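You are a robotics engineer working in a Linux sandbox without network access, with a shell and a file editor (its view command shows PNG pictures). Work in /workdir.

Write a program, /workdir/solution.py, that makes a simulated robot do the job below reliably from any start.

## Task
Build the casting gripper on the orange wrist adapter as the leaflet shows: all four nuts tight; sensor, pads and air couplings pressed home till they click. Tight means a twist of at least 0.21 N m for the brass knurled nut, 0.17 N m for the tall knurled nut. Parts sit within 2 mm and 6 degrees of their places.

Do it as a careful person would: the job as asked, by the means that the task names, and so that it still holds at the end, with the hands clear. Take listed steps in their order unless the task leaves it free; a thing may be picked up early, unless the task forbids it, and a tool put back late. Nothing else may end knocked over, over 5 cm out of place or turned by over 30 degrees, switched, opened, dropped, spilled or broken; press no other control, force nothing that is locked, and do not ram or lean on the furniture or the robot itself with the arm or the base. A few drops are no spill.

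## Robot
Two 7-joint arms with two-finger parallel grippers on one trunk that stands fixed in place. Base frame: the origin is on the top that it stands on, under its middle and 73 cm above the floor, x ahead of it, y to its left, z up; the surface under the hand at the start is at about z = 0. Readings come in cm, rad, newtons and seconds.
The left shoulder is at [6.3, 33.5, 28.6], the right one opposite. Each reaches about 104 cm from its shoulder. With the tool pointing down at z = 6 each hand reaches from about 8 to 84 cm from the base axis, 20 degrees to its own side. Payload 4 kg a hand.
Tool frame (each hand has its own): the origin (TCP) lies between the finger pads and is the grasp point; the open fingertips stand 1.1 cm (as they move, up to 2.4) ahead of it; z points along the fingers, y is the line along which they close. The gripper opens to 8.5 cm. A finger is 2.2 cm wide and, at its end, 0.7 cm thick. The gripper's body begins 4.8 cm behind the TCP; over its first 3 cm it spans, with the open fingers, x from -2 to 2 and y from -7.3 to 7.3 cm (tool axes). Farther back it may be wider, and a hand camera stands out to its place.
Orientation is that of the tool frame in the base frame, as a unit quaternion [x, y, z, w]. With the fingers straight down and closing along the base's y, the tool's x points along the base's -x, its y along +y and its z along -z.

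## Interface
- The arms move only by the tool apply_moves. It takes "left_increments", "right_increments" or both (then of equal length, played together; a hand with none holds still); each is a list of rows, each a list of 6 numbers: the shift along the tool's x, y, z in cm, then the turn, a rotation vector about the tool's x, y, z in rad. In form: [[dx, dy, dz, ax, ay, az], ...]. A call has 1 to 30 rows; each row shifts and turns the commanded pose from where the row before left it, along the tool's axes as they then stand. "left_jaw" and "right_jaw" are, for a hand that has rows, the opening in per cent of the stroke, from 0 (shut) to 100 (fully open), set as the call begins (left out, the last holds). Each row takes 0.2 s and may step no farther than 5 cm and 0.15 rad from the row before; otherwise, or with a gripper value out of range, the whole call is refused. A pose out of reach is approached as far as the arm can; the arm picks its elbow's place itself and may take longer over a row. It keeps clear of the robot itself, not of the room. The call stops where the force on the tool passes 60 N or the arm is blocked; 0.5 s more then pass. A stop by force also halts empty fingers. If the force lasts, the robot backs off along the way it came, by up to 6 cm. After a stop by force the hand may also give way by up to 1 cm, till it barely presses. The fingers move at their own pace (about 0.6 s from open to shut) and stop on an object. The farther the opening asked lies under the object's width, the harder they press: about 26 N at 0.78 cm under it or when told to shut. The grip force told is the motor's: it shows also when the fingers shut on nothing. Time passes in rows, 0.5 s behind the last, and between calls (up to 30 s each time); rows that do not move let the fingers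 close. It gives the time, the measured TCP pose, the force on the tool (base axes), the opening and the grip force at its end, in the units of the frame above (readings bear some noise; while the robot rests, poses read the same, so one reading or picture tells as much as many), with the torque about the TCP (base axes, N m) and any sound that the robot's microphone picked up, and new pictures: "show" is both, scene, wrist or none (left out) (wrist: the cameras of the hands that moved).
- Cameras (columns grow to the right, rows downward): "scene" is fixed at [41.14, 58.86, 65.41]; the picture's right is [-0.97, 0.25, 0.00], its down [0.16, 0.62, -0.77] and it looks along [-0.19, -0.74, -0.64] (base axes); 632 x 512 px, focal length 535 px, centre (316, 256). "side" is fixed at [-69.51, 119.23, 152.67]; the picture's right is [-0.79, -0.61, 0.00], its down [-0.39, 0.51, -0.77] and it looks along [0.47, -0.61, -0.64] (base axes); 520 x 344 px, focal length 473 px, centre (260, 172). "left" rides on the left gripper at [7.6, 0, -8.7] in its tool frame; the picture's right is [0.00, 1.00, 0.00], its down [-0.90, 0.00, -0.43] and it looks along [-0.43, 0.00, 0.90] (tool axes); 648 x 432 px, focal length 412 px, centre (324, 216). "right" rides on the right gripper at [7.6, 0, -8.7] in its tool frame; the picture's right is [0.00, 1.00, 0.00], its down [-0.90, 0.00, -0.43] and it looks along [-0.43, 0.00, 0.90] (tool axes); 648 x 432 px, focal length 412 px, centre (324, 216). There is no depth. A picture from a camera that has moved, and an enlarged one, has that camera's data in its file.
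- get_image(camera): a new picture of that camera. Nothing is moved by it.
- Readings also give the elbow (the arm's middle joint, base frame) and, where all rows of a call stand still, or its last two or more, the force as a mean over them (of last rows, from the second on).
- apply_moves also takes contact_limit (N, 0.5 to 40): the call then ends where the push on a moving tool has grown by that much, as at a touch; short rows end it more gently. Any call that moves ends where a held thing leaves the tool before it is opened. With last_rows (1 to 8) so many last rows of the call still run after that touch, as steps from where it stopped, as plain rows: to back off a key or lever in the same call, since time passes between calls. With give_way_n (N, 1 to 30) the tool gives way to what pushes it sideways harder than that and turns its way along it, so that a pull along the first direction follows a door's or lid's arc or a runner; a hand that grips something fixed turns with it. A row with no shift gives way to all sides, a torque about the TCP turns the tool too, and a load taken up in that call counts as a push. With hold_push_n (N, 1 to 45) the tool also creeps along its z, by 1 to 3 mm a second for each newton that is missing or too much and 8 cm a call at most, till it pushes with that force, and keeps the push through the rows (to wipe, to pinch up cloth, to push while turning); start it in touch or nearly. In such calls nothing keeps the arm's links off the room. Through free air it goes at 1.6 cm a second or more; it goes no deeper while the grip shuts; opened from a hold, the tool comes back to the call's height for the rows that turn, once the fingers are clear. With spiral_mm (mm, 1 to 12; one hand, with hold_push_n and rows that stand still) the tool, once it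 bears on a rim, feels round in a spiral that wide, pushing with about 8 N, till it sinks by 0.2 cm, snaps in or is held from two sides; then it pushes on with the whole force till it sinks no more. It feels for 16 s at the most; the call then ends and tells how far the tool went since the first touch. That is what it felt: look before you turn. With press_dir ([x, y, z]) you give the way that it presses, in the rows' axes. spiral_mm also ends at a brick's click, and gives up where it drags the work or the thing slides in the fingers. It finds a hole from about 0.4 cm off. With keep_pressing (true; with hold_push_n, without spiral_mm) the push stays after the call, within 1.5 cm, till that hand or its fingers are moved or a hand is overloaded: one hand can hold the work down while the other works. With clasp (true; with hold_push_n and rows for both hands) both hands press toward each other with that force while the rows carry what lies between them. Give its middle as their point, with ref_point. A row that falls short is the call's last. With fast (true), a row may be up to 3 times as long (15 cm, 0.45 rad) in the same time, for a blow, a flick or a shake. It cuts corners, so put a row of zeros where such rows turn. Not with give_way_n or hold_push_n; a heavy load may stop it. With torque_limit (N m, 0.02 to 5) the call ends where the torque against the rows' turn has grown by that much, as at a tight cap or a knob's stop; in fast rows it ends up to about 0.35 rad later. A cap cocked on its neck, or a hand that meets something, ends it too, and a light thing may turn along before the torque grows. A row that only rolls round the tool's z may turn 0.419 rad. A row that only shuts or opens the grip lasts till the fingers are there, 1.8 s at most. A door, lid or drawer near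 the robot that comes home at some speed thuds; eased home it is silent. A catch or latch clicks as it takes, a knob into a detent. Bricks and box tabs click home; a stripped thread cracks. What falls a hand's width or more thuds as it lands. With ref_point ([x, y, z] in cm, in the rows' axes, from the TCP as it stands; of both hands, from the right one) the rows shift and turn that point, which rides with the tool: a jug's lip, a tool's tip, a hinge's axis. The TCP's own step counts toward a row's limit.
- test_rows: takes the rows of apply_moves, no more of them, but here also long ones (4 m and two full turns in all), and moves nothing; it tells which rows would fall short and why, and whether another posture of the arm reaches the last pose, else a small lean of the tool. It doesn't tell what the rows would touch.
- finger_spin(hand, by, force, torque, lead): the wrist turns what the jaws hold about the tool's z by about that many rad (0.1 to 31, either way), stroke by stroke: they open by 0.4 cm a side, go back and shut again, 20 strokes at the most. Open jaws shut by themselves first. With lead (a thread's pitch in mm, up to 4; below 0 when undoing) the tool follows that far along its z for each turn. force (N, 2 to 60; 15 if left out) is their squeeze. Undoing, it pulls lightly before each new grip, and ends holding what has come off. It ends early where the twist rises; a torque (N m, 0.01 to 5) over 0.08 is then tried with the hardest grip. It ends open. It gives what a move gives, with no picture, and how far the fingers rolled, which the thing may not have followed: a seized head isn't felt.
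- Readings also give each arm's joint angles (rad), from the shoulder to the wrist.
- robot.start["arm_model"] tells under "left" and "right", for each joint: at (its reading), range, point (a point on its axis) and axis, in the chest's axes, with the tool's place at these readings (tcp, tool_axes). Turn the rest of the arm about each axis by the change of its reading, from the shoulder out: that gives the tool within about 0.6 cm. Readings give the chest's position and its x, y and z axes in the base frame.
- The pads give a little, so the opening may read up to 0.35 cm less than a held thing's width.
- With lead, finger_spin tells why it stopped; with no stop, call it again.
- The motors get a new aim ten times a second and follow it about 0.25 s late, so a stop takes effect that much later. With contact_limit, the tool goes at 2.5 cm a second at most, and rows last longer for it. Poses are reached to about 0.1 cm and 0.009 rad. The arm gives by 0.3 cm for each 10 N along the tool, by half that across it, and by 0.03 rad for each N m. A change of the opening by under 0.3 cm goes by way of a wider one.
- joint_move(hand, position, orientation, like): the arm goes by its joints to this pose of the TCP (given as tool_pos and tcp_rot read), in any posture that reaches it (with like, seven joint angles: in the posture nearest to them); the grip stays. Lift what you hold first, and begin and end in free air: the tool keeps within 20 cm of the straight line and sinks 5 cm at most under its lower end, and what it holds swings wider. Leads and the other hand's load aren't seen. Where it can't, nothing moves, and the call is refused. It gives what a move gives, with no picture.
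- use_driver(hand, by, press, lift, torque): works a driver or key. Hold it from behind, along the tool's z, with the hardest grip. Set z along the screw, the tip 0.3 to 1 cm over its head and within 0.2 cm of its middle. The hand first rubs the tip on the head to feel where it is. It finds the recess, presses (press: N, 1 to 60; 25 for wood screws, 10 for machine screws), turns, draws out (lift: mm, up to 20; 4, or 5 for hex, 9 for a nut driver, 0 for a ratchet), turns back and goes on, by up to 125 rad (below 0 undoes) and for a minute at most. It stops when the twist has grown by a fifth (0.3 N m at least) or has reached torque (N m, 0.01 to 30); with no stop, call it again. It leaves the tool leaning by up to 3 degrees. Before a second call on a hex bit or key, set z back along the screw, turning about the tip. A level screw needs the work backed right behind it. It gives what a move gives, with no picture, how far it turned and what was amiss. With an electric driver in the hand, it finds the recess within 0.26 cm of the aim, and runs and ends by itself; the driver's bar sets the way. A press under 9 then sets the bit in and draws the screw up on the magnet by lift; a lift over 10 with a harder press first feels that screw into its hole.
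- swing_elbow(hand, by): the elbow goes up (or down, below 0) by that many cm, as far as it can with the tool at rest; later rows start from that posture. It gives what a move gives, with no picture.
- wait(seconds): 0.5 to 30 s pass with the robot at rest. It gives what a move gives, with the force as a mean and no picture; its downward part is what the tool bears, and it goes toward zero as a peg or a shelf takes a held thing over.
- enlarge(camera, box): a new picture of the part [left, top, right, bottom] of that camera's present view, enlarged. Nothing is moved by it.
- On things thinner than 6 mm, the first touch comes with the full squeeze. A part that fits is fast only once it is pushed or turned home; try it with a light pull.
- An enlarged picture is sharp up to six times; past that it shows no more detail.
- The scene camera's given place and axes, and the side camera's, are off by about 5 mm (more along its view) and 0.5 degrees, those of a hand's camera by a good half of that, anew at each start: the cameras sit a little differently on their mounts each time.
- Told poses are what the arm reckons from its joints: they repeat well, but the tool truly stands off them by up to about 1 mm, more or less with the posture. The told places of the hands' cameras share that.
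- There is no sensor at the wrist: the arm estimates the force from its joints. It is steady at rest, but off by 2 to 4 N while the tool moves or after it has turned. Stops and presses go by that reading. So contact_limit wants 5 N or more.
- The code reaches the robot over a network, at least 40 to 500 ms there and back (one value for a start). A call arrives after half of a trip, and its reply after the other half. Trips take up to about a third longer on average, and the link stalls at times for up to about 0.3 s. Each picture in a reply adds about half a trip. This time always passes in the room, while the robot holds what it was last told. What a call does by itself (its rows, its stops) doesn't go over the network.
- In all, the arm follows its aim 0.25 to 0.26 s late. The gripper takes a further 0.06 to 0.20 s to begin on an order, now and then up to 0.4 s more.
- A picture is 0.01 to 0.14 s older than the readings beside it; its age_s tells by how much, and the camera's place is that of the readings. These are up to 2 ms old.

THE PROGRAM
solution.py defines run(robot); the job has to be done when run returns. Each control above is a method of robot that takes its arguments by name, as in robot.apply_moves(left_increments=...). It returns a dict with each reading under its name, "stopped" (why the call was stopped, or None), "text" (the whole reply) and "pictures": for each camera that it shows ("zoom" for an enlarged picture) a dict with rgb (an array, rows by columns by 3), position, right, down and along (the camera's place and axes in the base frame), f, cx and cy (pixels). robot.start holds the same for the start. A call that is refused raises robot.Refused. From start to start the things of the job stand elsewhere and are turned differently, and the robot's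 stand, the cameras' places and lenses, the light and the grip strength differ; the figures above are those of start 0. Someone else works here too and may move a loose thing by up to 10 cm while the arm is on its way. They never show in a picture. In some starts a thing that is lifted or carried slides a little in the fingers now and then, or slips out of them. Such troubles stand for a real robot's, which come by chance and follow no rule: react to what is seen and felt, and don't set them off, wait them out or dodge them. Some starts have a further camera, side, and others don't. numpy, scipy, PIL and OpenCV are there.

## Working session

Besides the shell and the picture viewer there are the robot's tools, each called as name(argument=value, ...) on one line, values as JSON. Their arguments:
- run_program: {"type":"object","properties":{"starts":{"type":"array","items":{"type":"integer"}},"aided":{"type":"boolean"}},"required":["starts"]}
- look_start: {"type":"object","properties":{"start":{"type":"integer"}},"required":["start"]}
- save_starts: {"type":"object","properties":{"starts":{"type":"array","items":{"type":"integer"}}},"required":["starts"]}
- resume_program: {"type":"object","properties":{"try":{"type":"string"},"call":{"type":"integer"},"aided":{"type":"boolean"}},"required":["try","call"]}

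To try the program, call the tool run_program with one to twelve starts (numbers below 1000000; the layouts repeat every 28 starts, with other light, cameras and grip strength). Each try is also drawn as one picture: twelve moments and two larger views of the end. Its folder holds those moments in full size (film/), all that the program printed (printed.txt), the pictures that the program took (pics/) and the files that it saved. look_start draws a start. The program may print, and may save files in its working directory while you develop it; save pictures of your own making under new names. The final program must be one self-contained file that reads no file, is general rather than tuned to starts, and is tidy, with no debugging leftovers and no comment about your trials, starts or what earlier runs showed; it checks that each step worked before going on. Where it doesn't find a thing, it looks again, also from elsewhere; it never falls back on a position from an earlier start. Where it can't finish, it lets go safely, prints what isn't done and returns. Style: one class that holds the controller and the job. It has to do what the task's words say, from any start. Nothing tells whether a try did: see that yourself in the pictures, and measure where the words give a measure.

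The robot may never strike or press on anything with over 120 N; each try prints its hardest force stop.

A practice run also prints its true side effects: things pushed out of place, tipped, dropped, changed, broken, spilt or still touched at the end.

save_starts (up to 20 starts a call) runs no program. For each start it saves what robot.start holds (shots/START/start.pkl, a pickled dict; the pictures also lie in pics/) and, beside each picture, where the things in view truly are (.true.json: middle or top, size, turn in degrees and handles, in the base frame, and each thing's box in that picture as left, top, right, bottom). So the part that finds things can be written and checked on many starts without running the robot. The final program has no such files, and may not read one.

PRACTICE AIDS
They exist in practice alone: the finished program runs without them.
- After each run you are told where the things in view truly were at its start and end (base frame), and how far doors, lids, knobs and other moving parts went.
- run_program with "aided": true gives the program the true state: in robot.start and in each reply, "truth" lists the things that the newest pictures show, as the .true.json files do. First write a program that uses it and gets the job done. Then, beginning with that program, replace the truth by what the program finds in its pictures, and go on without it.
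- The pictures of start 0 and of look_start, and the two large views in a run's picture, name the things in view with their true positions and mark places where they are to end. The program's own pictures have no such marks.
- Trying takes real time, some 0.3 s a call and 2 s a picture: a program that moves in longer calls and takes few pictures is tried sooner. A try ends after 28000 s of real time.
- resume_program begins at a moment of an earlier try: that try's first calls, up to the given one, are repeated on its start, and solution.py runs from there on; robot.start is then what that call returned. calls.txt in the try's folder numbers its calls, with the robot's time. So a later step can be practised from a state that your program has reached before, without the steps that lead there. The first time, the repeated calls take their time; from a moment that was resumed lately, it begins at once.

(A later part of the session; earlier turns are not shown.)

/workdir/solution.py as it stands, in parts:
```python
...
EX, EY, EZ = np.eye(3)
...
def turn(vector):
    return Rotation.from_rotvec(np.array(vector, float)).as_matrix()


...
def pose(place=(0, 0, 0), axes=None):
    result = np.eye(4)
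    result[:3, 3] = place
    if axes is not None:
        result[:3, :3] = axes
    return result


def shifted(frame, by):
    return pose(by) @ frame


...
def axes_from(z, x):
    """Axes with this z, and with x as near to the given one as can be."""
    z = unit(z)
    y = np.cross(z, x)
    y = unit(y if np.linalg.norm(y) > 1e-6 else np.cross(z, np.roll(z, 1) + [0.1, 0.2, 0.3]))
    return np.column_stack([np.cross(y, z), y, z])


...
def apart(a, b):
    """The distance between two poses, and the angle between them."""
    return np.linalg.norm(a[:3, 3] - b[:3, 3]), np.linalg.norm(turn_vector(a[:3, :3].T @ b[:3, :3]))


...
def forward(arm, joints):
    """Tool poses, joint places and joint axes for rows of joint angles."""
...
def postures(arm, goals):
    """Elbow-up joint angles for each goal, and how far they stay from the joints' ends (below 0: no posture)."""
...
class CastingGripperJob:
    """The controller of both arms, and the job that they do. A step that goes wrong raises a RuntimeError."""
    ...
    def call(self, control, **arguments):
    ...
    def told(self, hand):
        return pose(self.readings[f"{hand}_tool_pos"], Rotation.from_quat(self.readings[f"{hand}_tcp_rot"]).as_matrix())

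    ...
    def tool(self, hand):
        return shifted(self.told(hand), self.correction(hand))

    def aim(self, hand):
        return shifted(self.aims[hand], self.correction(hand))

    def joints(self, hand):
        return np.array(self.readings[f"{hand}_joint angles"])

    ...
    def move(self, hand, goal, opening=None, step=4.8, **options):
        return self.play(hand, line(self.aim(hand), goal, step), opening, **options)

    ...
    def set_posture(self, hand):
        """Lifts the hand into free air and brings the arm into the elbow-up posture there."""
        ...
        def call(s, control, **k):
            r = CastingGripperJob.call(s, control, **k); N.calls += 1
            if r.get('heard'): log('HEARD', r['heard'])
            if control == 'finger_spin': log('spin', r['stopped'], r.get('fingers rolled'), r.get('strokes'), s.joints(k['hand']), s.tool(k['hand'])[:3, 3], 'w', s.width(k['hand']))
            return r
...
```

```bash
cd /workdir; cat dev/p2_parts.py dev/p5c_grasp.py dev/w1.py; cat dev/mk.sh dev/lg.sh
```

```text
# ---------------------------------------------------------------- the things of the job

def bore(radius, bottom, top, x=0.0, y=0.0, flare=0.0):
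    ends = [(radius + flare, bottom - 0.005), (radius + flare, top + 0.005)]
    return turned([ends[0], *[(radius, bottom + flare), (radius, top - flare)] * bool(flare), ends[1]], None, x, y)


def coupling_shape(colour):
    return make_shape(rod(0.61, 0, 1.02, "metal", bevel=(0.12, 0)), rod(0.84, 1.02, 1.87, "metal"), rod(0.87, 1.87, 3.02, colour),
                      rod(0.7, 3.02, 3.33, colour), bore(0.4, 2.8, 3.33))


PLATE, BAR, STUD, PORT, FLANGE, JAW = 0.83, 5.2, 11.8, np.array([-5.6, 3.2]), 0.68, 4.2
ADAPTER = make_shape(
    block((-7.45, 7.45), (-8.45, 8.45), (0, PLATE), "orange"), rod(5.6, PLATE, 3.2, "orange", bevel=(0, 0.3)),
    rod(4.5, 3.2, 3.84, "metal"), block((-3, 3), (-13.8, 13.8), (3.84, BAR), "metal"), bore(1.31, BAR - 0.6, BAR),
    block((-7.98, -3), (-5.47, 5.47), (3.3, BAR), "black"),
    *(piece for side, colour in ((1, "blue"), (-1, "red")) for piece in (
        rod(0.29, BAR, 7.25, "metal", 0, side * STUD), rod(1.32, BAR - 0.5, BAR + 0.004, colour, *PORT * [1, side]),
        bore(0.63, BAR - 1.1, BAR + 0.004, *PORT * [1, side]),
        *(rod(0.57, PLATE, 1.1, "metal", x, side * 7) for x in (-6, 6)))), spacing=0.35)
TABLE = make_shape(block((-100, 200), (-200, 200), (-50, 0), "table"), spacing=4)
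WALLS = make_shape(block((37, 90), (-200, 200), (0, 200), "wall"), block((-100, 90), (-99, -59.5), (0, 200), "wall"), spacing=4)
NEIGHBOUR = make_shape(block((-18, 14), (47.5, 200), (0, 6.5), "others"), block((14, 90), (64, 200), (0, 27), "others"), spacing=4)
CABINET = make_shape(block((-150, -45), (-100, -15), (-50, 25), "others"), spacing=4)
CLUTTER = make_shape(block((-100, 200), (-200, 200), (-50, 5.5), "others"), spacing=4)
HALO = make_shape(block((-9, 5), (-15, 15), (-20, 4.5), "others"), spacing=4)
LEAFLET = make_shape(block((0, 25), (-22.2, 22.2), (0, 29.7), "paper"), spacing=4)
LEAFLET_FACE = make_shape(block((0, 0.02), (-21, 21), (0, 29.7), "paper"), spacing=0.2)
LEAFLET_ZONE = make_shape(block((0, 25), (-38, 38), (0, 30), "paper"), spacing=4)
LEAFLET_LEAN = turn(0.47 * EY)
BOARD = make_shape(block((-12, 12), (-7.5, 7.5), (0, 1.5), "board"), spacing=0.3)
SHAPES = {
    "ring": make_shape(rod(1.24, 0, 1.24, "brass", bevel=(0.1, 0.1)), bore(0.79, 0, 1.24, flare=0.1)),
    "body": make_shape(
        block((-2, 2), (-13, 13), (0, FLANGE), "blue"), block((-2.2, 2.2), (-8, 8), (FLANGE, 3.4), "blue"),
        rod(1.16, 2.9, 3.404, "yellow"), bore(0.62, 2.4, 3.404),
        *(piece for side in (1, -1) for piece in (
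            bore(0.33, 0, FLANGE, 0, side * STUD), block((-1.39, 1.39), sorted((side * 1.83, side * 7.78)), (3.4, JAW), "metal"),
            rod(0.29, JAW, 4.96, "metal", 0, side * 4.6), rod(0.29, JAW, 6.4, "metal", 0, side * 6.4))), spacing=0.3),
    "brass nut": make_shape(rod(0.71, 0, 0.75, "brass"), rod(1.36, 0.75, 1.98, "brass"), bore(0.38, 0, 1.98)),
    "sensor": make_shape(rod(0.59, 0, 1.05, "metal", bevel=(0.1, 0)), rod(0.73, 1.05, 2.8, "yellow", bevel=(0, 0.15))),
    "finger": make_shape(block((0, 5.8), (-1.2, 1.2), (0, 0.8), "metal"), block((0, 1.8), (-1.2, 1.2), (0.8, 3.5), "metal"),
                         rod(0.4, 3.5, 4.4, "metal", 0.9, bevel=(0, 0.1)), bore(0.34, 0, 0.8, 2.9), bore(0.34, 0, 0.8, 4.7)),
    "tall nut": make_shape(rod(0.71, 0, 2.52, "black"), rod(1.21, 2.52, 3.75, "black"), bore(0.38, 0, 3.75)),
    "pad": make_shape(rod(1.1, 0, 1, "seam"), turned([(1.1, 1), (1.1, 1.6), (0.7, 2.1)], "white"), bore(0.44, 0, 1)),
    "blue coupling": coupling_shape("blue"),
    "red coupling": coupling_shape("red"),
}

# How a part is held: its width between the fingers, the height of its waist, that of the fingertips while it is fitted,
# and the slant from which it surely rocks back upright.
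# How it goes in: how high over its place it meets the rim, how high it bears once it has entered, and what makes it fast.
KINDS = {
    "ring": Record(width=2.48, waist=0.62, tip=0.62, rocks=0.3, rim=0.6, entered=0.0, twist=None, clicks=False),
    "body": Record(width=4.4, waist=2.0, tip=1.2, rocks=0.0, rim=2.05, entered=0.0, twist=None, clicks=False),
    "brass nut": Record(width=2.74, waist=1.38, tip=0.85, rocks=0.13, rim=1.37, entered=0.6, twist=0.21, clicks=False),
    "sensor": Record(width=1.5, waist=1.9, tip=1.3, rocks=0.0, rim=1.0, entered=0.4, twist=None, clicks=True),
    "finger": Record(width=2.4, waist=2.0, tip=0.3, rocks=0.13, rim=2.2, entered=0.0, twist=None, clicks=False),
    "tall nut": Record(width=2.48, waist=3.15, tip=2.7, rocks=0.0, rim=1.4, entered=0.6, twist=0.17, clicks=False),
    "pad": Record(width=2.2, waist=0.8, tip=0.35, rocks=0.26, rim=0.9, entered=0.4, twist=None, clicks=True),
    "blue coupling": Record(width=1.8, waist=2.2, tip=1.7, rocks=0.0, rim=1.0, entered=0.5, twist=None, clicks=True),
    "red coupling": Record(width=1.8, waist=2.2, tip=1.7, rocks=0.0, rim=1.0, entered=0.5, twist=None, clicks=True),
}
THREAD_PITCH = 0.1
FREE_RUN = 35.0
ROLL_STEP = 0.24
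ROUNDS = 12


def leaflet_steps():
    """The parts in the leaflet's order, each with its seat on the adapter (host None) or on the part of an earlier step."""
    steps = [("ring", None, pose((0, 0, BAR - 0.6))), ("body", None, pose((0, 0, BAR))),
             *(("brass nut", None, pose((0, side * STUD, BAR + FLANGE))) for side in (1, -1)),
             ("sensor", 1, pose((0, 0, 2.4))),
             *(("finger", 1, pose((0, side * 1.7, JAW), turn(side * np.pi / 2 * EZ))) for side in (1, -1)),
             *(("tall nut", 1, pose((0, side * 6.4, JAW + 0.8))) for side in (1, -1)),
             *(("pad", finger, pose((0.9, 0, 3.5))) for finger in (5, 6)),
             ("blue coupling", None, pose((*PORT, BAR - 1))), ("red coupling", None, pose((*PORT * [1, -1], BAR - 1)))]
    return [Record(number=k, kind=kind, host=host, seat=seat, part=None) for k, (kind, host, seat) in enumerate(steps)]


# ---------------------------------------------------------------- grasps

STANDOFF = 7.5
HOVER = 4.5
TOUCHING = 0.1


def symmetries(kind):
    """The turns about its upright axis that leave a part as it is."""
    count = {"finger": 1, "body": 2}.get(kind, 24)
    return np.array([pose(axes=turn(2 * np.pi * k / count * EZ)) for k in range(count)])


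def tool_poses(point, closing, down, width, pitches, depths, offsets):
    """Poses of the tool on a part, pitched away from down; the fingertips reach past the point by the depths."""
    down = unit(down - closing * (down @ closing))
    tools = np.tile(np.eye(4), (len(pitches), 1, 1))
    tools[:, :3, :3] = np.column_stack([np.cross(closing, down), closing, down]) @ turn(np.outer(pitches, EY))
    tools[:, :3, 3] = point + tools[:, :3, 0] * np.reshape(offsets, (-1, 1)) + tools[:, :3, 2] * np.reshape(depths - fingertip(width), (-1, 1))
    return tools


def make_grip(tool, width, play, cost, **more):
    return Record(tool=tool, width=width, opening=width + 2 * play, cost=cost + 10 * (0.7 - play), **more)


@functools.lru_cache(maxsize=None)
def fitting_grips(kind):
    """The grips, from above, with which a part can be fitted; those that differ only by its symmetry share a plain pose."""
    width, tip = KINDS[kind].width, KINDS[kind].tip
    if kind == "body":
        options = [((0, y, tip + 0.8), EX, pitch, 0.8, 4 * abs(y) + 30 * abs(pitch))
                   for y in (0, -2.5, 2.5, -5, 5) for pitch in (0, -0.25, 0.25, -0.5, 0.5)]
    elif kind == "finger":
        options = [((x, 0, z), side * EY, 0, 0, cost) for side in (1, -1) for x, z, cost in ((2.2, tip, 0), (1.6, 1.2, 8))]
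    else:
        options = [((0, 0, tip + 1.1 * abs(pitch)), EY, pitch, 0, 100 * abs(pitch)) for pitch in (0, -0.12, 0.12)]
    plains = [(tool_poses(point, closing, -EZ, width, [pitch], depth, 0)[0], cost) for point, closing, pitch, depth, cost in options]
    return [make_grip(spin @ plain, width, play, cost, plain=plain)
            for plain, cost in plains for spin in symmetries(kind) for play in (0.7, 0.4)]


def holds(part):
    """Where a part can be held: points on it, each with the line along which the fingers close, the width and a cost."""
    kind, shape = KINDS[part.kind], part.shape
    if part.kind == "body":
        return [((0, y, kind.waist), EX, kind.width, 2.5 * abs(y)) for y in (0, -3, 3, -6, 6)]
    if part.kind == "finger":
        return [((0.9, 0, 2.3), EY, 2.4, 0), ((1.1, 0, 1.1), EY, 2.4, 0), ((4.2, 0, 0.45), EY, 2.4, 4),
                ((0.9, 0, 2.5), EX, 1.8, 0), ((3.8, 0, 0.4), EZ, 0.8, 4), ((2.9, 0, 0.4), EX, 5.8, 8)]
    level = axes_from(EZ, part.frame[2, :3])[:, 1]
    bands = [(kind.waist, kind.width, 0), (kind.waist + 0.3 + 0.2 * (part.kind == "pad"), kind.width, 3)]
    bands += [(1.4, 1.48, 4)] * (part.kind == "tall nut")
    return ([(z * EZ, spin[:3, :3] @ level, width, cost) for z, width, cost in bands for spin in symmetries(part.kind)[:12]]
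            + [(shape.middle, EZ, shape.high[2], 4)])


def rests(part, closing, upright):
    """The sides of a part that may point up when it is set down, each with its slant from a true rest."""
    if upright:
        ups, rocks = [EZ, -EZ][:1 + (part.kind == "ring")], KINDS[part.kind].rocks
        return [(turn(slant * closing) @ up, abs(slant)) for up in ups for slant in {0, -rocks, rocks} if abs(up @ closing) < 0.1]
    across = np.cross(closing, EZ) if abs(closing[2]) < 0.1 else part.frame[2, :3] * [1, 1, 0]
    ups = {"finger": [EX, EY, -EY], "body": []}.get(part.kind, [unit(across), -unit(across)])
    return [(up, 0) for up in ups if abs(up @ closing) < 0.1]


def moving_grips(part, upright, count, random):
    """Grips with which a part can be taken and set down on the table, upright or lying; rest is its pose there."""
    down, found = -part.frame[2, :3], []
    options = [(point, side * closing, width, cost, up, slant) for point, closing, width, cost in holds(part) for side in (1, -1)
               if abs(down @ closing) < 0.45 for up, slant in rests(part, closing, upright) if angle(up, -down) < 2.0]
    for point, closing, width, cost, up, slant in options:
        pitches, depths, offsets, plays = random.uniform([-1.15, 0.25, -0.8, 0.3], [1.15, 1, 0.8, 0.9], (count // len(options) + 1, 4)).T
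        tools, plays = tool_poses(point, closing, down, width, pitches, depths, offsets), np.minimum(plays, 0.7).round(1)
        leans = np.array([angle(tools[:, :3, 2], way) for way in (down, -up)])
        rest = pose(-np.min(part.shape.points @ up) * EZ, axes_from(up, closing).T)
        keep = np.flatnonzero(leans.max(axis=0) < 1.15)
        if not len(keep):
            continue
        gaps = np.minimum(*(lowest(hands_at(frame @ tools[keep], width)) for frame in (rest, part.frame)))
        keep, gaps = keep[gaps > TOUCHING], gaps[gaps > TOUCHING]
        if len(keep):
            fits = gap_to_things(hands_at(tools[keep], width), [thing(part.shape, pose())]) > -0.07
            costs = cost + 8 * abs(down @ closing) + 18 * slant + 6 * (leans ** 2).sum(axis=0) + 8 * (1 - depths) + 4 * np.abs(offsets)
            found += [make_grip(tools[i], width, plays[i], costs[i] + 12 * max(0.45 - gap, 0), rest=rest)
                      for i, gap in zip(keep[fits], gaps[fits])]
    return found


def dragging_grips(part, count, random):
    """Poses on a part in which the shut fingertips hover just over its top."""
    points, grips = carry(part.frame, part.shape.points), []
    tops, tips = points[points[:, 2] > points[:, 2].max() - 0.25], hand_balls(0.0)
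    for bearing, lean, roll, share in random.uniform(0, [2 * np.pi, 1.15, 2 * np.pi, 1], (count, 4)):
        axes = axes_from(np.sin(lean) * heading(bearing) - np.cos(lean) * EZ, heading(roll))
        low = tips[:, :3] @ axes.T - np.outer(tips[:, 3], EZ)
        low = low[low[:, 2] < low[:, 2].min() + 0.05].mean(axis=0)
        aside = share * (random.choice(tops) - tops.mean(axis=0))
        touch = np.append((tops.mean(axis=0) + aside)[:2], tops[:, 2].max() + 0.2)
        grips.append(Record(tool=inverse(part.frame) @ pose(touch - low, axes), width=0.0, opening=0.0,
                            cost=6 * lean + 10 * np.linalg.norm(aside)))
    return grips


def standoff(tool):
    """The pose from which the hand goes in to grip."""
    return backed(tool, STANDOFF / max(-tool[2, 2], 0.6))


def strain(joints):
    """What a posture costs for fine work: a stretched arm is soft, and joints near their ends leave no room to correct."""
    elbow, roll = joints[..., 3], np.abs(joints[..., 6])
    return 25 * np.maximum(1.0 - elbow, 0) + 40 * np.maximum(elbow - 2.4, 0) + 10 * np.maximum(roll - 2.6, 0)


def way_out(part, grip, things):
    """The tool's poses that take a gripped part out from among the things, or None."""
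    tool, best = part.frame @ grip.tool, (-0.4, None)
    sideways = [0.35 * EZ + length * heading(a) for length in (2, 4.5, 7) for a in np.arange(8) * np.pi / 4]
    for first in [EZ, -4 * tool[:3, 2], *sideways]:
        way = [shifted(tool, first), shifted(tool, first + (STANDOFF - first[2]) * EZ)]
        tools = np.array([tool] + through([tool] + way, step=0.5))
        gaps = gap_to_things(placed(tools @ inverse(grip.tool), part_balls(part.shape)), things)
        wanted = np.minimum(gaps[0] - 0.05 + 0.25 * np.linalg.norm(tools[:, :3, 3] - tool[:3, 3], axis=1), 0.25)
        slack = min(np.min(gaps - wanted), 4 * gap_to_things(hands_at(tools, grip.width), things).min())
        if slack >= 0:
            return way
        best = max(best, (slack, way), key=lambda pair: pair[0])
    return best[1]


# ================================================================ development wrapper
RESUME = None
ONLY = None
LADDER = {}


def run(robot):
    import pickle, traceback, os, time, sys, io
    np.set_printoptions(precision=2, suppress=True, linewidth=200)
    G = globals(); here = os.getcwd(); os.makedirs('v', exist_ok=True)
    named = {id(G[k]): k for k in ('ADAPTER', 'TABLE', 'WALLS', 'NEIGHBOUR', 'CABINET', 'CLUTTER', 'LEAFLET', 'LEAFLET_ZONE', 'BOARD')}
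    named.update({id(s): 'S:' + k for k, s in SHAPES.items()})
    out = open('log.txt', 'w'); N = Record(calls=0, views=0, depth=0, truth={}, cpu=time.process_time())
    class P(pickle.Pickler):
        def persistent_id(s, o):
            if id(o) in named: return named[id(o)]
            if o is robot: return 'robot'
            if isinstance(o, Record) and hasattr(o, 'layers') and hasattr(o, 'file'): return ('view', o.file, o.camera.tolist(), o.doubt)
    def load_view(f):
        v = Record(**U(open(f + '.pkl', 'rb')).load()); v.rgb = cv2.imread(f + '.png')[..., ::-1].copy()
        v.layers = [edge_layer(v.rgb, s) for s in (1, 2, 4)]; v.tones = v.layers[0].tones; return v
    class U(pickle.Unpickler):
        def persistent_load(s, k):
            if k == 'robot': return robot
            if isinstance(k, tuple): v = load_view(k[1]); v.camera = np.array(k[2]); v.doubt = k[3]; return v
            return SHAPES[k[2:]] if k.startswith('S:') else G[k]
    def log(*a): print('%4d %6.1f' % (N.calls, J.readings['t']), '  ' * N.depth, *a, file=out, flush=True)
    def short(x):
        if isinstance(x, np.ndarray) and x.shape == (4, 4): return '%s/%s' % (x[:3, 3], np.degrees([angle(x[:3, 2], EZ), np.arctan2(x[1, 0], x[0, 0])]).round(1))
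        if isinstance(x, np.ndarray) and x.size > 9: return '[..]'
        if isinstance(x, Record):
            if hasattr(x, 'layers'): return 'v%s' % os.path.basename(x.file)
            if hasattr(x, 'grip') and hasattr(x, 'gap'): return 'plan(%s %s c%.0f g%.2f tool %s open %.1f place %s)' % (x.hand, short(x.part), x.cost, x.gap, short(x.part.frame @ x.grip.tool), x.grip.opening, short(x.place))
            if hasattr(x, 'number'): return 'step%d:%s' % (x.number, x.kind)
            if hasattr(x, 'shape'): return '%s@%s T%.0f s%.1f' % (x.kind, middle_of(x), np.degrees(tilt_of(x)), getattr(x, 'score', 0))
            return '.'
        if isinstance(x, (list, tuple)): return '[' + ','.join(map(short, x)) + ']' if len(x) < 4 else '[%d]' % len(x)
        if isinstance(x, (float, np.floating)): return '%.2f' % x
        return getattr(x, '__name__', None) or str(x)[:150]
    NAMES = {'ring': 'centring ring', 'body': 'gripper body', 'brass nut': 'brass knurled nut', 'sensor': 'part sensor', 'finger': 'gripper finger', 'tall nut': 'tall knurled nut', 'pad': 'nylon finger pad', 'blue coupling': 'blue air coupling', 'red coupling': 'red air coupling'}
    def versus(kind, frame):
        m = carry(frame, SHAPES[kind].middle); ts = [t for t in J.readings.get('truth') or [] if t['name'] == NAMES[kind]]
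        if not ts: return 'no truth'
        t = min(ts, key=lambda t: np.linalg.norm(t['centre'] - m))
        return 'est-true %s tilt %.1f true %s yaw %.1f true %s' % (m - t['centre'], np.degrees(angle(frame[:3, 2], EZ)), t['tilt'], np.degrees(np.arctan2(frame[1, 0], frame[0, 0])), t['yaw'])
    class Dev(CastingGripperJob):
        def call(s, control, **k):
            r = CastingGripperJob.call(s, control, **k); N.calls += 1
            if r.get('heard'): log('HEARD', r['heard'])
            if control == 'finger_spin': log('spin', r['stopped'], r.get('fingers rolled'), r.get('strokes'), s.joints(k['hand']), s.tool(k['hand'])[:3, 3], 'w', s.width(k['hand']))
            return r
        def play(s, hand, path, opening=None, **k):
            try: r = 'EXC'; r = CastingGripperJob.play(s, hand, path, opening, **k); return r
            finally:
                T, A = s.tool(hand), s.aim(hand)
                log('play', hand[0], len(path), short(opening), {a: short(b) for a, b in k.items()} or '', 'at', T[:3, 3], 'err', T[:3, 3] - A[:3, 3], (1000 * turn_vector(T[:3, :3] @ A[:3, :3].T)).round().astype(int),
                    'F', np.round(s.readings[hand + '_ft_force']).astype(int), 'Tz', s.readings[hand + '_torque'][2], 'w', s.width(hand), 'q', s.joints(hand).round(1), (r or '').replace('the commanded pose', 'cp')[:110])
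        def look(s, hand, target=None, span=None):
            v = CastingGripperJob.look(s, hand, target, span); N.views += 1; v.file = '%s/v/%03d' % (here, N.views)
            cv2.imwrite(v.file + '.png', v.rgb[..., ::-1]); d = {k: x for k, x in vars(v).items() if k not in ('rgb', 'layers', 'tones')}
            d.update(truth=s.readings.get('truth'), things=[thing(t.shape, t.frame, t.kind) for t in s.furniture + s.fitted + s.loose], held=s.held[hand] and thing(s.held[hand].shape, v.tool @ s.held[hand].in_hand, s.held[hand].kind))
            P(open(v.file + '.pkl', 'wb')).dump(d); log('look', hand[0], 'v%03d' % N.views, 'cam-tcp', v.tool[:3, 3] - s.tool(hand)[:3, 3]); return v
        def confirm(s, part, view):
            before = part.frame; CastingGripperJob.confirm(s, part, view); log('moved', short(apart(before, part.frame)), short(part), versus(part.kind, part.frame))
        def measure_hold(s, hand, view):
            p = s.held[hand]; b = p.in_hand; r = CastingGripperJob.measure_hold(s, hand, view)
            log('in hand change', carry(p.in_hand, p.shape.middle) - carry(b, p.shape.middle), np.degrees(turn_vector(p.in_hand[:3, :3] @ b[:3, :3].T)), 'agree', np.round(agreement(p.shape, view.tool @ p.in_hand, [view]), 1), versus(p.kind, view.tool @ p.in_hand)); return r
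        def seen_motion(s, view, step, screens):
            m = CastingGripperJob.seen_motion(s, view, step, screens); f = s.seat(step); log('seat motion', (m @ f)[:3, 3] - f[:3, 3], (1000 * turn_vector(m[:3, :3])).round()); return m
        def seen_in_seat(s, hand, step, seat):
            r = CastingGripperJob.seen_in_seat(s, hand, step, seat); log('seen-seat', r is seat, *([versus(step.kind, r), (r - seat)[:3, 3]] if r is not None else [])); return r
        def lower(s, hand, by, step, force):
            return CastingGripperJob.lower(s, hand, by, step, force)
        def height(s, hand, place):
            h = CastingGripperJob.height(s, hand, place); log('off', (s.tool(hand) @ s.held[hand].in_hand)[:3, 3] - place[:3, 3]) if N.last != N.calls else 0; N.last = N.calls; return h
        def examine(s, spot, kinds, far, least_views=1):
            n = len(s.loose); r = CastingGripperJob.examine(s, spot, kinds, far, least_views)
            log('examined', spot, *([short(s.loose[-1]), versus(s.loose[-1].kind, s.loose[-1].frame)] if len(s.loose) > n else ['nothing'])); return r
        def tighten(s, hand, step, seat):
            if step.number != LADDER.get(int(here.split('start')[-1])): return CastingGripperJob.tighten(s, hand, step, seat)
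            kind = KINDS[step.kind]
            for tq in (0.07, 0.12, 0.17, 0.21, 0.26, 0.32, 0.42, 0.55, 0.7, 0.9, 1.2):
                s.move(hand, s.nut_grip(hand, step, seat), kind.width + 0.7, step=1.0)
                r = s.call("finger_spin", hand=hand, by=16 if tq < .1 else 3, force=15, torque=tq, lead=1.0)
                s.aims[hand], s.openings[hand] = s.told(hand), s.width(hand)
                s.call('get_image', camera=hand); log('LADDER', tq, r['stopped'], r.get('fingers rolled'), r.get('strokes'), versus(step.kind, seat), r['text'][:400].replace('\n', ' ') if tq == .21 else '')
                if 'crack' in s.sounds: break
            return True
        def survey(s):
            if not s.adapter: CastingGripperJob.survey(s); log('adapter', short(s.adapter.frame), 'missing', s.missing())
        def persist(s, work, *a):
            if (a and a[0].part) or (work.__name__ == 'clear_adapter' and s.steps[0].part): return
            if a and ONLY is not None and a[0].number > ONLY: raise KeyboardInterrupt
            CastingGripperJob.persist(s, work, *a)
    N.last = -1
    def checkpoint(name):
        J.readings.pop('pictures', None); P(open('%s/ck%04d.pkl' % (here, N.calls), 'wb')).dump(vars(J))
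    def traced(name):
        f = getattr(Dev, name)
        def g(s, *a, **k):
            if name in ('advance', 'clear_adapter', 'recover'): checkpoint(name)
            log('>', name, *map(short, a)); N.depth += 1; c = time.process_time()
            try: r = f(s, *a, **k)
            except RuntimeError as e: N.depth -= 1; log('!', name, e); raise
            N.depth -= 1
            if r is not None and name not in ('advance',): log('<', name, short(r), 'cpu %.0f' % (time.process_time() - c))
            return r
        g.__name__ = name; setattr(Dev, name, g)
    for name in TRACED: traced(name)
    if robot.start['t'] > 0:
        J = Dev.__new__(Dev); vars(J).update(U(open(RESUME, 'rb')).load()); J.readings.update(robot.start); N.calls = int(RESUME[-8:-4])
    else:
        J = Dev(robot)
    try:
        J.build()
    except (Exception, KeyboardInterrupt):
        log(traceback.format_exc()); print(traceback.format_exc()[-300:])
    print('t %.0f calls %d cpu %.0f' % (J.readings['t'], N.calls, time.process_time() - N.cpu))


TRACED = ('advance', 'clear_adapter', 'recover', 'take', 'put_down', 'put_aside', 'drag', 'insert', 'enter', 'feel_for_seat', 'press_home', 'run_down', 'tighten', 'roll_room',
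          'search', 'search_gripper', 'take_stock', 'plan_for', 'make_way', 'set_posture', 'stand_clear')
#!/bin/sh
# usage: mk.sh [final | dev [checkpoint [last step]]]
cd /workdir/dev; P="p0_head p1_shapes p2_parts p3_vision p4_space p5_find p5b_identify p5c_grasp p6_motion p7_survey p8_plan p9_job"
if [ "$1" = final ]; then ./build.sh $P; else ./build.sh $P w1
[ -n "$2" ] && sed -i "s|^RESUME = None|RESUME = '/workdir/runs/$2.pkl'|" ../solution.py
[ -n "$3" ] && sed -i "s|^ONLY = None|ONLY = $3|" ../solution.py; fi; wc -l ../solution.py
#!/bin/sh
# lg.sh run from to [full]: compact log between call numbers
awk -v a=$2 -v b=$3 '$1>=a && $1<=b' /workdir/runs/$1/log.txt | sed -E 's/  +/ /g; s/\[ /[/g; s/ \]/]/g; s/stopped in row ([0-9]+) \([a-z]+ hand\):/STOP\1/; s/the force on the tool changed.*/contact/; s/ None / /; s/cam-tcp.*//; s/cpu 0$//; s/.contact_limit.: /cl/; s/.torque_limit.: /tl/' | if [ -z "$4" ]; then grep -v -E "> (plan_for|take|insert|enter|roll_room|make_way) |< (enter|insert|roll_room)|seat motion" | sed -E 's/ err \[[^]]*\] \[[^]]*\]//; s/ q \[[^]]*\]//; s/ Tz [-0-9.]*//' | grep -v -E "^ ?[0-9]+ [0-9.]+ play [lr] [0-9]+ ([0-9.]+ )?at .* w [0-9.]+ *$"; else cat; fi | cut -c1-210
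```

```bash
cd /workdir; for r in 017_start113 017_start87; do echo == $r; a=$(grep -n "> insert" runs/$r/log.txt | head -1 | cut -d: -f2 | awk '{print $1}'); dev/lg.sh $r $a $((a+12)) full | sed -E 's/ q \[[^]]*\]//' | cut -c1-170 | head -30; done
```

```text
== 017_start113
 87 186.0 play r 9 {cl'20'} at [23.24 2.03 12.07] err [-0.04 -0.01 0.08] [2 -1 -4] F [0 1 0] Tz 0.05 w 2.43 
 87 186.0 > insert right step0:ring
 88 189.1 play r 8 at [35.95 -27.94 12.74] err [0.08 0.08 0.02] [-3 5 -4] F [1 2 1] Tz 0.07 w 2.43 
 89 189.1 look r v034 
 89 189.1 in hand change [-0. -0. -0.] [0.01 -0.12 0.] agree [16.6 26.4] est-true [0.04 0.04 0.] tilt 0.4 true 0 yaw 44.8 true -125.0
 89 189.1 seat motion [-0.03 0.01 -0.05] [1. 1. 0.]
 89 189.1 > enter right . [35.86 -27.94 4.55]/[0.1 45.]
 90 192.4 play r 9 {cl'15'} at [35.92 -27.98 8.62] err [0.07 0.02 0.04] [-5 3 -4] F [0 -1 -1] Tz 0.04 w 2.43 
 91 193.2 play r 1 {cl'15'} at [35.77 -28.05 8.59] err [-0.01 -0.03 0.05] [1 -1 0] F [0 -1 0] Tz 0.05 w 2.43 
 92 194.0 play r 1 {cl'15'} at [35.9 -27.89 8.63] err [0.04 0.08 0.1] [5 4 4] F [0 0 0] Tz -0.01 w 2.43 
 93 194.7 play r 1 {cl'15'} at [35.82 -28.07 8.55] err [0.02 0.01 0.07] [3 1 1] F [0 0 -1] Tz -0.06 w 2.43 
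 93 194.7 off [-0.02 -0.08 0.97]
 94 196.0 play r 7 {cl'6'} at [35.82 -28.08 8.2] err [0.02 -0. 0.01] [1 0 -1] F [-1 0 1] Tz 0.14 w 2.43 STOP4 contact
 94 196.0 off [-0.02 -0.09 0.62]
 95 197.7 play r 5 {cl'12'} at [35.89 -28. 7.91] err [0.09 0.08 0.01] [1 0 1] F [-1 0 2] Tz -0.08 w 2.43 STOP5 contact
 95 197.7 off [0.05 -0.01 0.33]
 95 197.7 > feel_for_seat right
 96 198.9 play r 3 at [35.88 -27.99 7.89] err [-0.02 0.09 0.29] [-1 -1 -1] F [-2 0 8] Tz -0.06 w 2.43 
 97 199.6 play r 1 at [35.89 -27.98 7.88] err [0.02 -0.01 0.28] [-1 -1 -1] F [-2 0 8] Tz -0.04 w 2.43 
 98 200.5 play r 1 at [35.88 -27.97 7.88] err [0.15 -0.02 0.28] [1 -3 -3] F [-1 -2 8] Tz -0.02 w 2.43 
 99 201.4 play r 2 at [35.87 -27.97 7.88] err [0.24 0.11 0.28] [3 -6 -1] F [0 0 7] Tz 0.0 w 2.43 
== 017_start87
 105 239.7 play r 9 {cl'20'} at [29.27 -2.81 10.4] err [-0.19 0.03 -0.09] [-6 1 1] F [0 -4 1] Tz 0.12 w 2.48 
 105 239.7 > insert right step0:ring
 106 242.0 play r 8 at [35.59 -18.08 12.73] err [-0.17 0.04 0.01] [-4 -3 2] F [0 -2 2] Tz -0.02 w 2.48 
 107 242.0 look r v036 
 107 242.0 in hand change [-0. -0.02 0.] [-0.19 -0.03 0.] agree [13.8 28.4] est-true [0.02 0.06 -0.06] tilt 0.5 true 0 yaw 59.8 true -10.0
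 107 242.0 seat motion [-0. 0.03 -0.03] [1. -0. -0.]
 107 242.0 > enter right . [35.8 -17.94 4.57]/[0. 59.8]
 108 244.7 play r 9 {cl'15'} at [35.52 -18.07 8.52] err [-0.27 0.03 -0.06] [1 -1 1] F [1 0 -1] Tz 0.13 w 2.48 
 109 245.5 play r 1 {cl'15'} at [35.89 -18.08 8.69] err [-0.17 0.05 0.05] [1 -1 1] F [-1 -1 -1] Tz -0.06 w 2.48 
 110 246.3 play r 1 {cl'15'} at [35.76 -18.17 8.52] err [-0.2 -0.01 -0.01] [2 -2 2] F [0 0 -1] Tz 0.07 w 2.48 
 111 247.3 play r 1 {cl'15'} at [35.81 -18.12 8.64] err [-0.18 -0.03 0.04] [2 1 3] F [1 0 0] Tz -0.06 w 2.48 
 111 247.3 off [0.01 -0.02 1.06]
 112 249.1 play r 8 {cl'6'} at [35.85 -18.08 8.09] err [-0.14 0.01 0.] [-1 5 3] F [0 0 0] Tz 0.01 w 2.48 STOP6 contact
 112 249.1 off [0.04 0.01 0.51]
 113 250.8 play r 5 {cl'12'} at [35.85 -18.16 7.88] err [-0.14 -0.07 0.] [-1 5 3] F [-1 0 2] Tz -0.09 w 2.48 STOP5 contact
 113 250.8 off [0.04 -0.07 0.3]
 113 250.8 < enter True 
 113 250.8 < insert [35.8 -17.94 4.57]/[0. 59.8] 
 114 251.8 play r 1 3.28 at [35.75 -18.07 7.9] err [-0.24 0.02 0.02] [-1 5 3] F [0 0 1] Tz -0.02 w 3.28 
 115 253.2 play r 4 at [35.85 -17.96 15.46] err [-0.18 0.11 0.08] [-1 -1 3] F [-1 -1 0] Tz -0.05 w 3.28 
 116 253.2 look r v037 
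 116 253.2 seat motion [0.03 0.02 -0.01] [1. -1. -0.]
 116 253.2 > make_way right [..]
 117 257.7 play r 16 at [18.28 -48.62 38.69] err [-0.14 0.05 0.11] [-4 -3 0] F [1 0 1] Tz 0.03 w 3.28 
```

```bash
cd /workdir; cat dev/p3_vision.py | sed -n 60,175p; sed -n '/^def held_pose/,$p' dev/p5b_identify.py
```

```text
    rays, eye = sight(view, pixels), view.camera[:3, 3]
    return eye + rays * ((z - eye[2]) / np.minimum(rays[..., 2:], -1e-3))


def sample(image, pixels):
    grid = pixels.astype(np.float32).reshape(len(pixels), -1, 2)
    values = cv2.remap(image, grid, None, cv2.INTER_LINEAR)
    return values.reshape(pixels.shape[:-1] + image.shape[2:])


def drawn_edges(view, shape, frame, screens=()):
    """The shape's edges as the view shows them: points, pixels, normals in the picture, lengths in cm, depths."""
    points, ways, lengths = shown_edges(shape, frame, view.camera[:3, 3], [*view.screens, *screens])
    pixels, depth = project(view, points)
    run = (project(view, points + 0.01 * ways)[0] - pixels) * (100 * depth / view.f)[:, None]
    keep = in_picture(view, pixels) & (np.linalg.norm(run, axis=1) > 0.15)
    return Record(points=points[keep], pixels=pixels[keep], normals=unit(run[keep])[:, ::-1] * [1, -1],
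                  lengths=(lengths * np.minimum(np.linalg.norm(run, axis=1), 1))[keep], depth=depth[keep])


def doubled(normals):
    return np.stack([normals[..., 0] ** 2 - normals[..., 1] ** 2, 2 * normals[..., 0] * normals[..., 1]], axis=-1)


def nearest_edges(view, drawn, reach):
    """For each drawn point, how many pixels off the best edge within reach lies, and how clear it is (0 to 1)."""
    span = max(2.0, reach * view.f / np.median(drawn.depth))
    layer = layer_for(view, span / 2.5)
    span /= layer.scale
    steps = np.arange(-int(span) - 1, int(span) + 2)
    probes = (drawn.pixels[:, None] + 0.5) / layer.scale - 0.5 + steps[:, None] * drawn.normals[:, None]
    along = 1.5 * drawn.normals[:, None, ::-1] * [1, -1]
    field = sum(sample(layer.edges, probes + k * along) for k in (-1, 0, 1)) / 3
    power = np.sqrt(np.maximum(np.sum(field * doubled(drawn.normals)[:, None], axis=2), 0))
    before, peak, after = power[:, :-2], power[:, 1:-1], power[:, 2:]
    clear = peak ** 2 / (peak ** 2 + layer.faint ** 2) * ((peak >= before) & (peak > after))
    best = np.argmax(clear * peak ** 0.3 * np.exp(-(steps[1:-1] / span) ** 2), axis=1)
    before, peak, after, clear = (a[np.arange(len(best)), best] for a in (before, peak, after, clear))
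    between = np.clip((after - before) / np.maximum(2 * (2 * peak - before - after), 1e-9), -0.5, 0.5)
    return (steps[1:-1][best] + between) * layer.scale, np.maximum(1.25 * clear - 0.25, 0)


def edge_terms(view, shape, frame, reach, screens=()):
    """How far (cm) the picture's edges lie from the shape's, along which directions, and how much each counts."""
    drawn, reach = drawn_edges(view, shape, frame, screens), max(reach, view.doubt)
    if len(drawn.points) < 4:
        return None
    offsets, clear = nearest_edges(view, drawn, reach)
    slant = np.sum(drawn.normals * (drawn.pixels - view.centre), axis=1) / view.f
    drawn.across = np.column_stack([drawn.normals, -slant]) @ view.camera[:3, :3].T
    drawn.miss = offsets * drawn.depth / view.f
    drawn.scale = np.maximum(reach / 2, 0.8 * drawn.depth / view.f)
    drawn.match = clear / (1 + (drawn.miss / drawn.scale) ** 2) ** 2
    drawn.weight = drawn.match * drawn.lengths / drawn.scale ** 2
    return drawn


def moved(frame, change, about):
    return pose(about + change[:3], turn(change[3:])) @ shifted(frame, -about)


def best_motion(items, views, reaches, slack, screens=(), axes=np.eye(3)):
    """The motion that lays the items' edges on those in the views; slack is how far it may shift and turn, along axes."""
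    basis = np.kron(np.eye(2), axes)
    hold = basis @ np.diag(1 / np.square(slack)) @ basis.T
    total, motion = np.zeros(6), np.eye(4)
    for reach in reaches:
        now = [thing(item.shape, motion @ item.frame) for item in items]
        middle, normal, pull = middle_of(now[0]), hold.copy(), -hold @ total
        for view, item in itertools.product(views, now):
            terms = edge_terms(view, item.shape, item.frame, reach, [*screens, *(t for t in now if t is not item)])
            if terms:
                rates = np.hstack([terms.across, np.cross(terms.points - middle, terms.across)])
                normal += rates.T @ (rates * terms.weight[:, None])
                pull += rates.T @ (terms.miss * terms.weight)
        change = np.linalg.solve(normal, pull)
        motion, total = moved(motion, change, middle), total + change
    return motion


def fit(shape, frame, views, reaches, slack, screens=(), axes=np.eye(3)):
    return best_motion([thing(shape, frame)], views, reaches, slack, screens, axes) @ frame


def agreement(shape, frame, views, reach=0.06, screens=()):
    """The length of the shape's edges that the views bear out, and the length that they should show."""
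    terms = list(filter(None, (edge_terms(view, shape, frame, reach, screens) for view in views)))
    return sum(t.match @ t.lengths for t in terms), sum(t.lengths.sum() for t in terms) + 1e-6


def calibrate(shape, first_guess, views, errors, reaches):
    """Fits a level shape together with each hand's errors: its camera's mount, and the offset of its told places.

    Each view may also be a little off on its own, as the arm's true pose varies with its posture.
    """
    slack = [5, 5, 0.2] + ([0.25] * 3 + [0.007] * 3 + [0.1] * 3) * len(HANDS) + ([0.05] * 3 + [0.002] * 3) * len(views)
    hold, state, frame = np.diag(1 / np.square(slack)), np.zeros(len(slack)), first_guess
    of_hands, of_views = np.arange(3, 21).reshape(-1, 9), np.arange(21, len(slack)).reshape(-1, 6)
    for reach in reaches:
        normal, pull = hold.copy(), -hold @ state
        for view, own in zip(views, of_views):
            terms = edge_terms(view, shape, frame, reach)
            if terms:
                rates, across = np.zeros((len(terms.miss), len(state))), terms.across @ view.camera[:3, :3]
                rates[:, :3] = np.column_stack([terms.across[:, :2], np.cross(terms.points - frame[:3, 3], terms.across)[:, 2]])
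                rates[:, own] = -np.hstack([across, np.cross(local(view.camera, terms.points), across)])
                rates[:, of_hands[HANDS.index(view.hand)]] = np.hstack([rates[:, own], -terms.across])
                normal += rates.T @ (rates * terms.weight[:, None])
                pull += rates.T @ (terms.miss * terms.weight)
        state += np.linalg.solve(normal, pull)
        frame = moved(first_guess, np.array([*state[:2], 0, 0, 0, state[2]]), first_guess[:3, 3])
        for hand, values in zip(HANDS, state[of_hands]):
            errors[hand].mount, errors[hand].offset = pose(values[:3], turn(values[3:6])), values[6:]
        for view, values in zip(views, state[of_views]):
            view.camera = true_camera(view.told, errors[view.hand]) @ pose(values[:3], turn(values[3:]))
    return frame
def held_pose(shape, before, view):
    """The pose of a part between the fingers, which may have slid or swung since, and how much of it the view bears out.

    A view hardly tells a shift along its line of sight, so the least change that explains it is taken.
    """
    axes, pivot = view.tool[:3, :3], carry(view.tool, 1.5 * EZ)
    expected = agreement(shape, before, [view])[1]

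    def shown(frame):
        found, length = agreement(shape, frame, [view], 0.12)
        return found / max(length, 0.8 * expected)

    def merit(frame):
        across, _, along = np.abs((carry(frame @ inverse(before), pivot) - pivot) @ axes)
        return shown(frame) - 0.3 * min(across, 0.4) - 0.15 * min(along, 0.4) - 0.3 * min(apart(frame, before)[1], 0.2)

    best = fit(shape, before, [view], (0.25, 0.2, 0.12, 0.08, 0.06), (0.08, 0.06, 0.01, 0.03, 0.04, 0.03), axes=axes)
    swings = np.arange(-1, 1.01, min(0.25, 0.85 / shape.radius))
    for starts, play in (([(0, 0.6, 0), *((0, 0, tilt) for tilt in swings[np.abs(swings) < 0.4])], 0.01),
                         (itertools.product((-0.5, 0, 0.5), (-0.5, 0.4, 1.2), np.arange(-2, 3) * 0.3), 0.15)):
        slid = [fit(shape, moved(before, np.r_[axes @ (x, 0, z), tilt * axes[:, 1]], pivot), [view],
                    (0.5, 0.4, 0.3, 0.2, 0.12, 0.08, 0.06), (play, 0.06, 0.4, 0.03, 0.2, 0.03), axes=axes) for x, z, tilt in starts]
        best = max([best] + slid, key=merit)
        if shown(best) > 0.45:
            break
    return best, shown(best)
```

```bash
cd /workdir; cat dev/build.sh; cat > dev/e5.py <<'EOF'


def run(robot):
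    np.set_printoptions(precision=2, suppress=True, linewidth=200)
    J = CastingGripperJob(robot); hand = 'right'; arm = J.arms[hand]
    def show(tag, r=None):
        q = J.joints(hand); n = postures(arm, [J.tool(hand)])[0][0]
        print(tag, 't %.1f' % J.readings['t'], q, 'nom', n, 'elbow', J.readings[hand + '_elbow'], 'nom', forward(arm, n[None])[1][0, 3], 'err', np.round(apart(J.told(hand), J.aims[hand]), 3), (r or {}).get('stopped'))
    def swing(by):
        try:
            r = J.call('swing_elbow', hand=hand, by=by); show('swing %s' % by, r); print('   ', r['text'][:160].replace('\n', ' | '))
        except RuntimeError as e: print(e)
    J.set_posture(hand); show('posture')
    for place, tilt, roll in (((36, -35, 25), 0, 2.0), ((36, -35, 25), 0, -2.0), ((25, -45, 15), 0.7, -1.5), ((50, -25, 20), -0.6, 2.0)):
        g = pose(place, turn(tilt * EY) @ J.aim(hand)[:3, :3]); g[:3, :3] = axes_from(turn(tilt * EY) @ -EZ, J.aim(hand)[:3, 0])
        J.move(hand, g); J.move(hand, g @ pose(axes=turn(roll * EZ))); show('rolled')
        swing(40)
        J.move(hand, shifted(J.aim(hand), EZ)); show('next')
    swing(40); swing(-5); swing(2); swing(10)
EOF
cd dev; ./build.sh p0_head p1_shapes p2_parts p3_vision p4_space p5_find p5b_identify p5c_grasp p6_motion p7_survey p8_plan p9_job e5; wc -l ../solution.py
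```

```text
#!/bin/sh
# usage: build.sh part...   (concatenates dev parts into solution.py)
cd /workdir/dev; for p in "$@"; do cat $p.py; done > ../solution.py; python3 -m py_compile ../solution.py
2164 ../solution.py
```

run_program(starts=[0], aided=true)

```text
start 0: the program ran to its end; ended at 50 s after 22 calls; force stops 0; side effects: none; picture: runs/018_start0/film.png
truly, at the start (base frame, cm): centring ring middle [36.3, 21.7, 0.6], turned -144.0 degrees; gripper body middle [23.5, -16.5, 3.2], turned -92.0 degrees; gripper finger middle [21.2, -55.4, 2.2], turned -14.0 degrees; gripper finger middle [41.9, -24.7, 3.0], turned -44.0 degrees; part sensor middle [10.6, -25.0, 1.4], turned 65.0 degrees; blue air coupling middle [18.0, -13.0, 1.7], turned -71.0 degrees; red air coupling middle [31.3, 18.0, 1.7], turned -124.0 degrees; brass knurled nut middle [25.8, -39.3, 2.5], turned -38.0 degrees; brass knurled nut middle [11.6, -42.2, 1.3], turned -86.0 degrees; tall knurled nut middle [35.6, -47.6, 3.4], turned -14.0 degrees; tall knurled nut middle [30.1, -46.7, 3.4], turned -158.0 degrees; nylon finger pad middle [28.4, 5.2, 2.6], turned 135.0 degrees; nylon finger pad middle [23.8, 5.7, 2.6], turned 160.0 degrees; leaflet middle [60.3, -5.3, 13.3], turned -85.0 degrees; parts board middle [26.2, -41.4, 0.8], turned -84.0 degrees; parts board middle [30.4, 6.7, 0.8], turned -90.0 degrees
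truly, at the end (base frame, cm): centring ring middle [36.3, 21.7, 0.6], turned -144.0 degrees; gripper body middle [23.5, -16.5, 3.2], turned -92.0 degrees; gripper finger middle [21.2, -55.4, 2.2], turned -14.0 degrees; gripper finger middle [41.9, -24.7, 3.0], turned -44.0 degrees; part sensor middle [10.6, -25.0, 1.4], turned 65.0 degrees; blue air coupling middle [18.0, -13.0, 1.7], turned -71.0 degrees; red air coupling middle [31.3, 18.0, 1.7], turned -124.0 degrees; brass knurled nut middle [25.8, -39.3, 2.5], turned -38.0 degrees; brass knurled nut middle [11.6, -42.2, 1.3], turned -86.0 degrees; tall knurled nut middle [35.6, -47.6, 3.4], turned -14.0 degrees; tall knurled nut middle [30.1, -46.7, 3.4], turned -158.0 degrees; nylon finger pad middle [28.4, 5.2, 2.6], turned 135.0 degrees; nylon finger pad middle [23.8, 5.7, 2.6], turned 160.0 degrees; leaflet middle [60.3, -5.3, 13.3], turned -85.0 degrees; parts board middle [26.2, -41.4, 0.8], turned -84.0 degrees; parts board middle [30.4, 6.7, 0.8], turned -90.0 degrees
 [ 27.24 -40.17  64.2 ] err [0.03 0.  ] None
    t: 28.6 | left_tool_pos: [45.7, 5.03, 37.68] | left_tcp_rot: [-0.001, 1.0, 0.0, 0.0] | left_ft_force: [-1.1, 1.4, 0.0] | left_torque: [-0.12, -0.17, -0.12] | left_grip_wi
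next t 29.8 [-0.01  0.56  0.41  1.96  0.07  1.31  0.26] nom [-0.3   0.54  0.    1.95  0.2   1.33  0.05] elbow [28.49, -33.9, 64.1] nom [ 26.49 -39.94  64.69] err [0.05 0.  ] None
rolled t 36.8 [ 1.12  0.27  1.01  2.3  -0.85  0.15 -1.85] nom [0.52 0.19 0.26 2.28 0.81 0.14 2.77] elbow [11.8, -22.9, 69.02] nom [ 13.27 -29.54  69.89] err [0.13 0.  ] None
swing 40 t 39.2 [ 0.95  0.22  0.78  2.29 -0.27  0.1  -2.44] nom [0.51 0.19 0.26 2.28 0.81 0.15 2.77] elbow [12.31, -25.5, 69.5] nom [ 13.24 -29.6   69.89] err [0.06 0.  ] None
    t: 39.2 | left_tool_pos: [45.7, 5.02, 37.68] | left_tcp_rot: [-0.001, 1.0, 0.0, 0.0] | left_ft_force: [-0.9, 0.6, -0.4] | left_torque: [-0.02, -0.13, -0.07] | left_grip_w
next t 40.3 [ 1.03  0.2   0.87  2.28 -0.24  0.14 -2.46] nom [0.39 0.16 0.11 2.26 0.79 0.2  2.8 ] elbow [11.31, -25.7, 69.7] nom [ 12.57 -30.9   70.09] err [0.07 0.  ] None
swing 40 t 41.5 [ 1.03  0.21  0.87  2.28 -0.24  0.14 -2.46] nom [0.39 0.16 0.12 2.26 0.79 0.2  2.8 ] elbow [11.28, -25.6, 69.69] nom [ 12.61 -30.85  70.08] err [0.11 0.  ] None
    t: 41.5 | left_tool_pos: [45.7, 5.02, 37.68] | left_tcp_rot: [-0.001, 1.0, 0.0, 0.0] | left_ft_force: [-0.8, 0.5, -0.4] | left_torque: [-0.02, -0.11, -0.06] | left_grip_w
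swing -5 t 44.9 [ 1.41  0.5   1.54  2.29 -1.28  0.5  -1.43] nom [0.39 0.16 0.11 2.26 0.79 0.2  2.8 ] elbow [10.4, -12.61, 65.1] nom [ 12.61 -30.89  70.09] err [0.06 0.  ] None
    t: 44.9 | left_tool_pos: [45.71, 5.02, 37.66] | left_tcp_rot: [-0.001, 1.0, 0.0, 0.0] | left_ft_force: [-0.7, 0.3, 0.0] | left_torque: [0.01, -0.11, -0.09] | left_grip_wi
swing 2 t 46.4 [ 1.38  0.4   1.41  2.29 -1.17  0.36 -1.53] nom [0.39 0.16 0.11 2.26 0.79 0.2  2.79] elbow [10.3, -16.6, 67.11] nom [ 12.59 -30.88  70.09] err [0.06 0.  ] None
    t: 46.4 | left_tool_pos: [45.7, 5.02, 37.69] | left_tcp_rot: [-0.001, 1.0, 0.0, 0.0] | left_ft_force: [-0.6, 0.4, -0.4] | left_torque: [0.04, -0.1, -0.13] | left_grip_wid
swing 10 t 49.5 [ 1.05  0.21  0.89  2.28 -0.27  0.14 -2.42] nom [0.39 0.16 0.11 2.26 0.79 0.2  2.79] elbow [11.18, -25.5, 69.7] nom [ 12.6  -30.89  70.09] err [0.05 0.  ] None
    t: 49.5 | left_tool_pos: [45.7, 5.02, 37.68] | left_tcp_rot: [-0.001, 1.0, 0.0, 0.0] | left_ft_force: [-0.5, 0.4, -0.1] | left_torque: [0.01, -0.05, -0.12] | left_grip_wi
```

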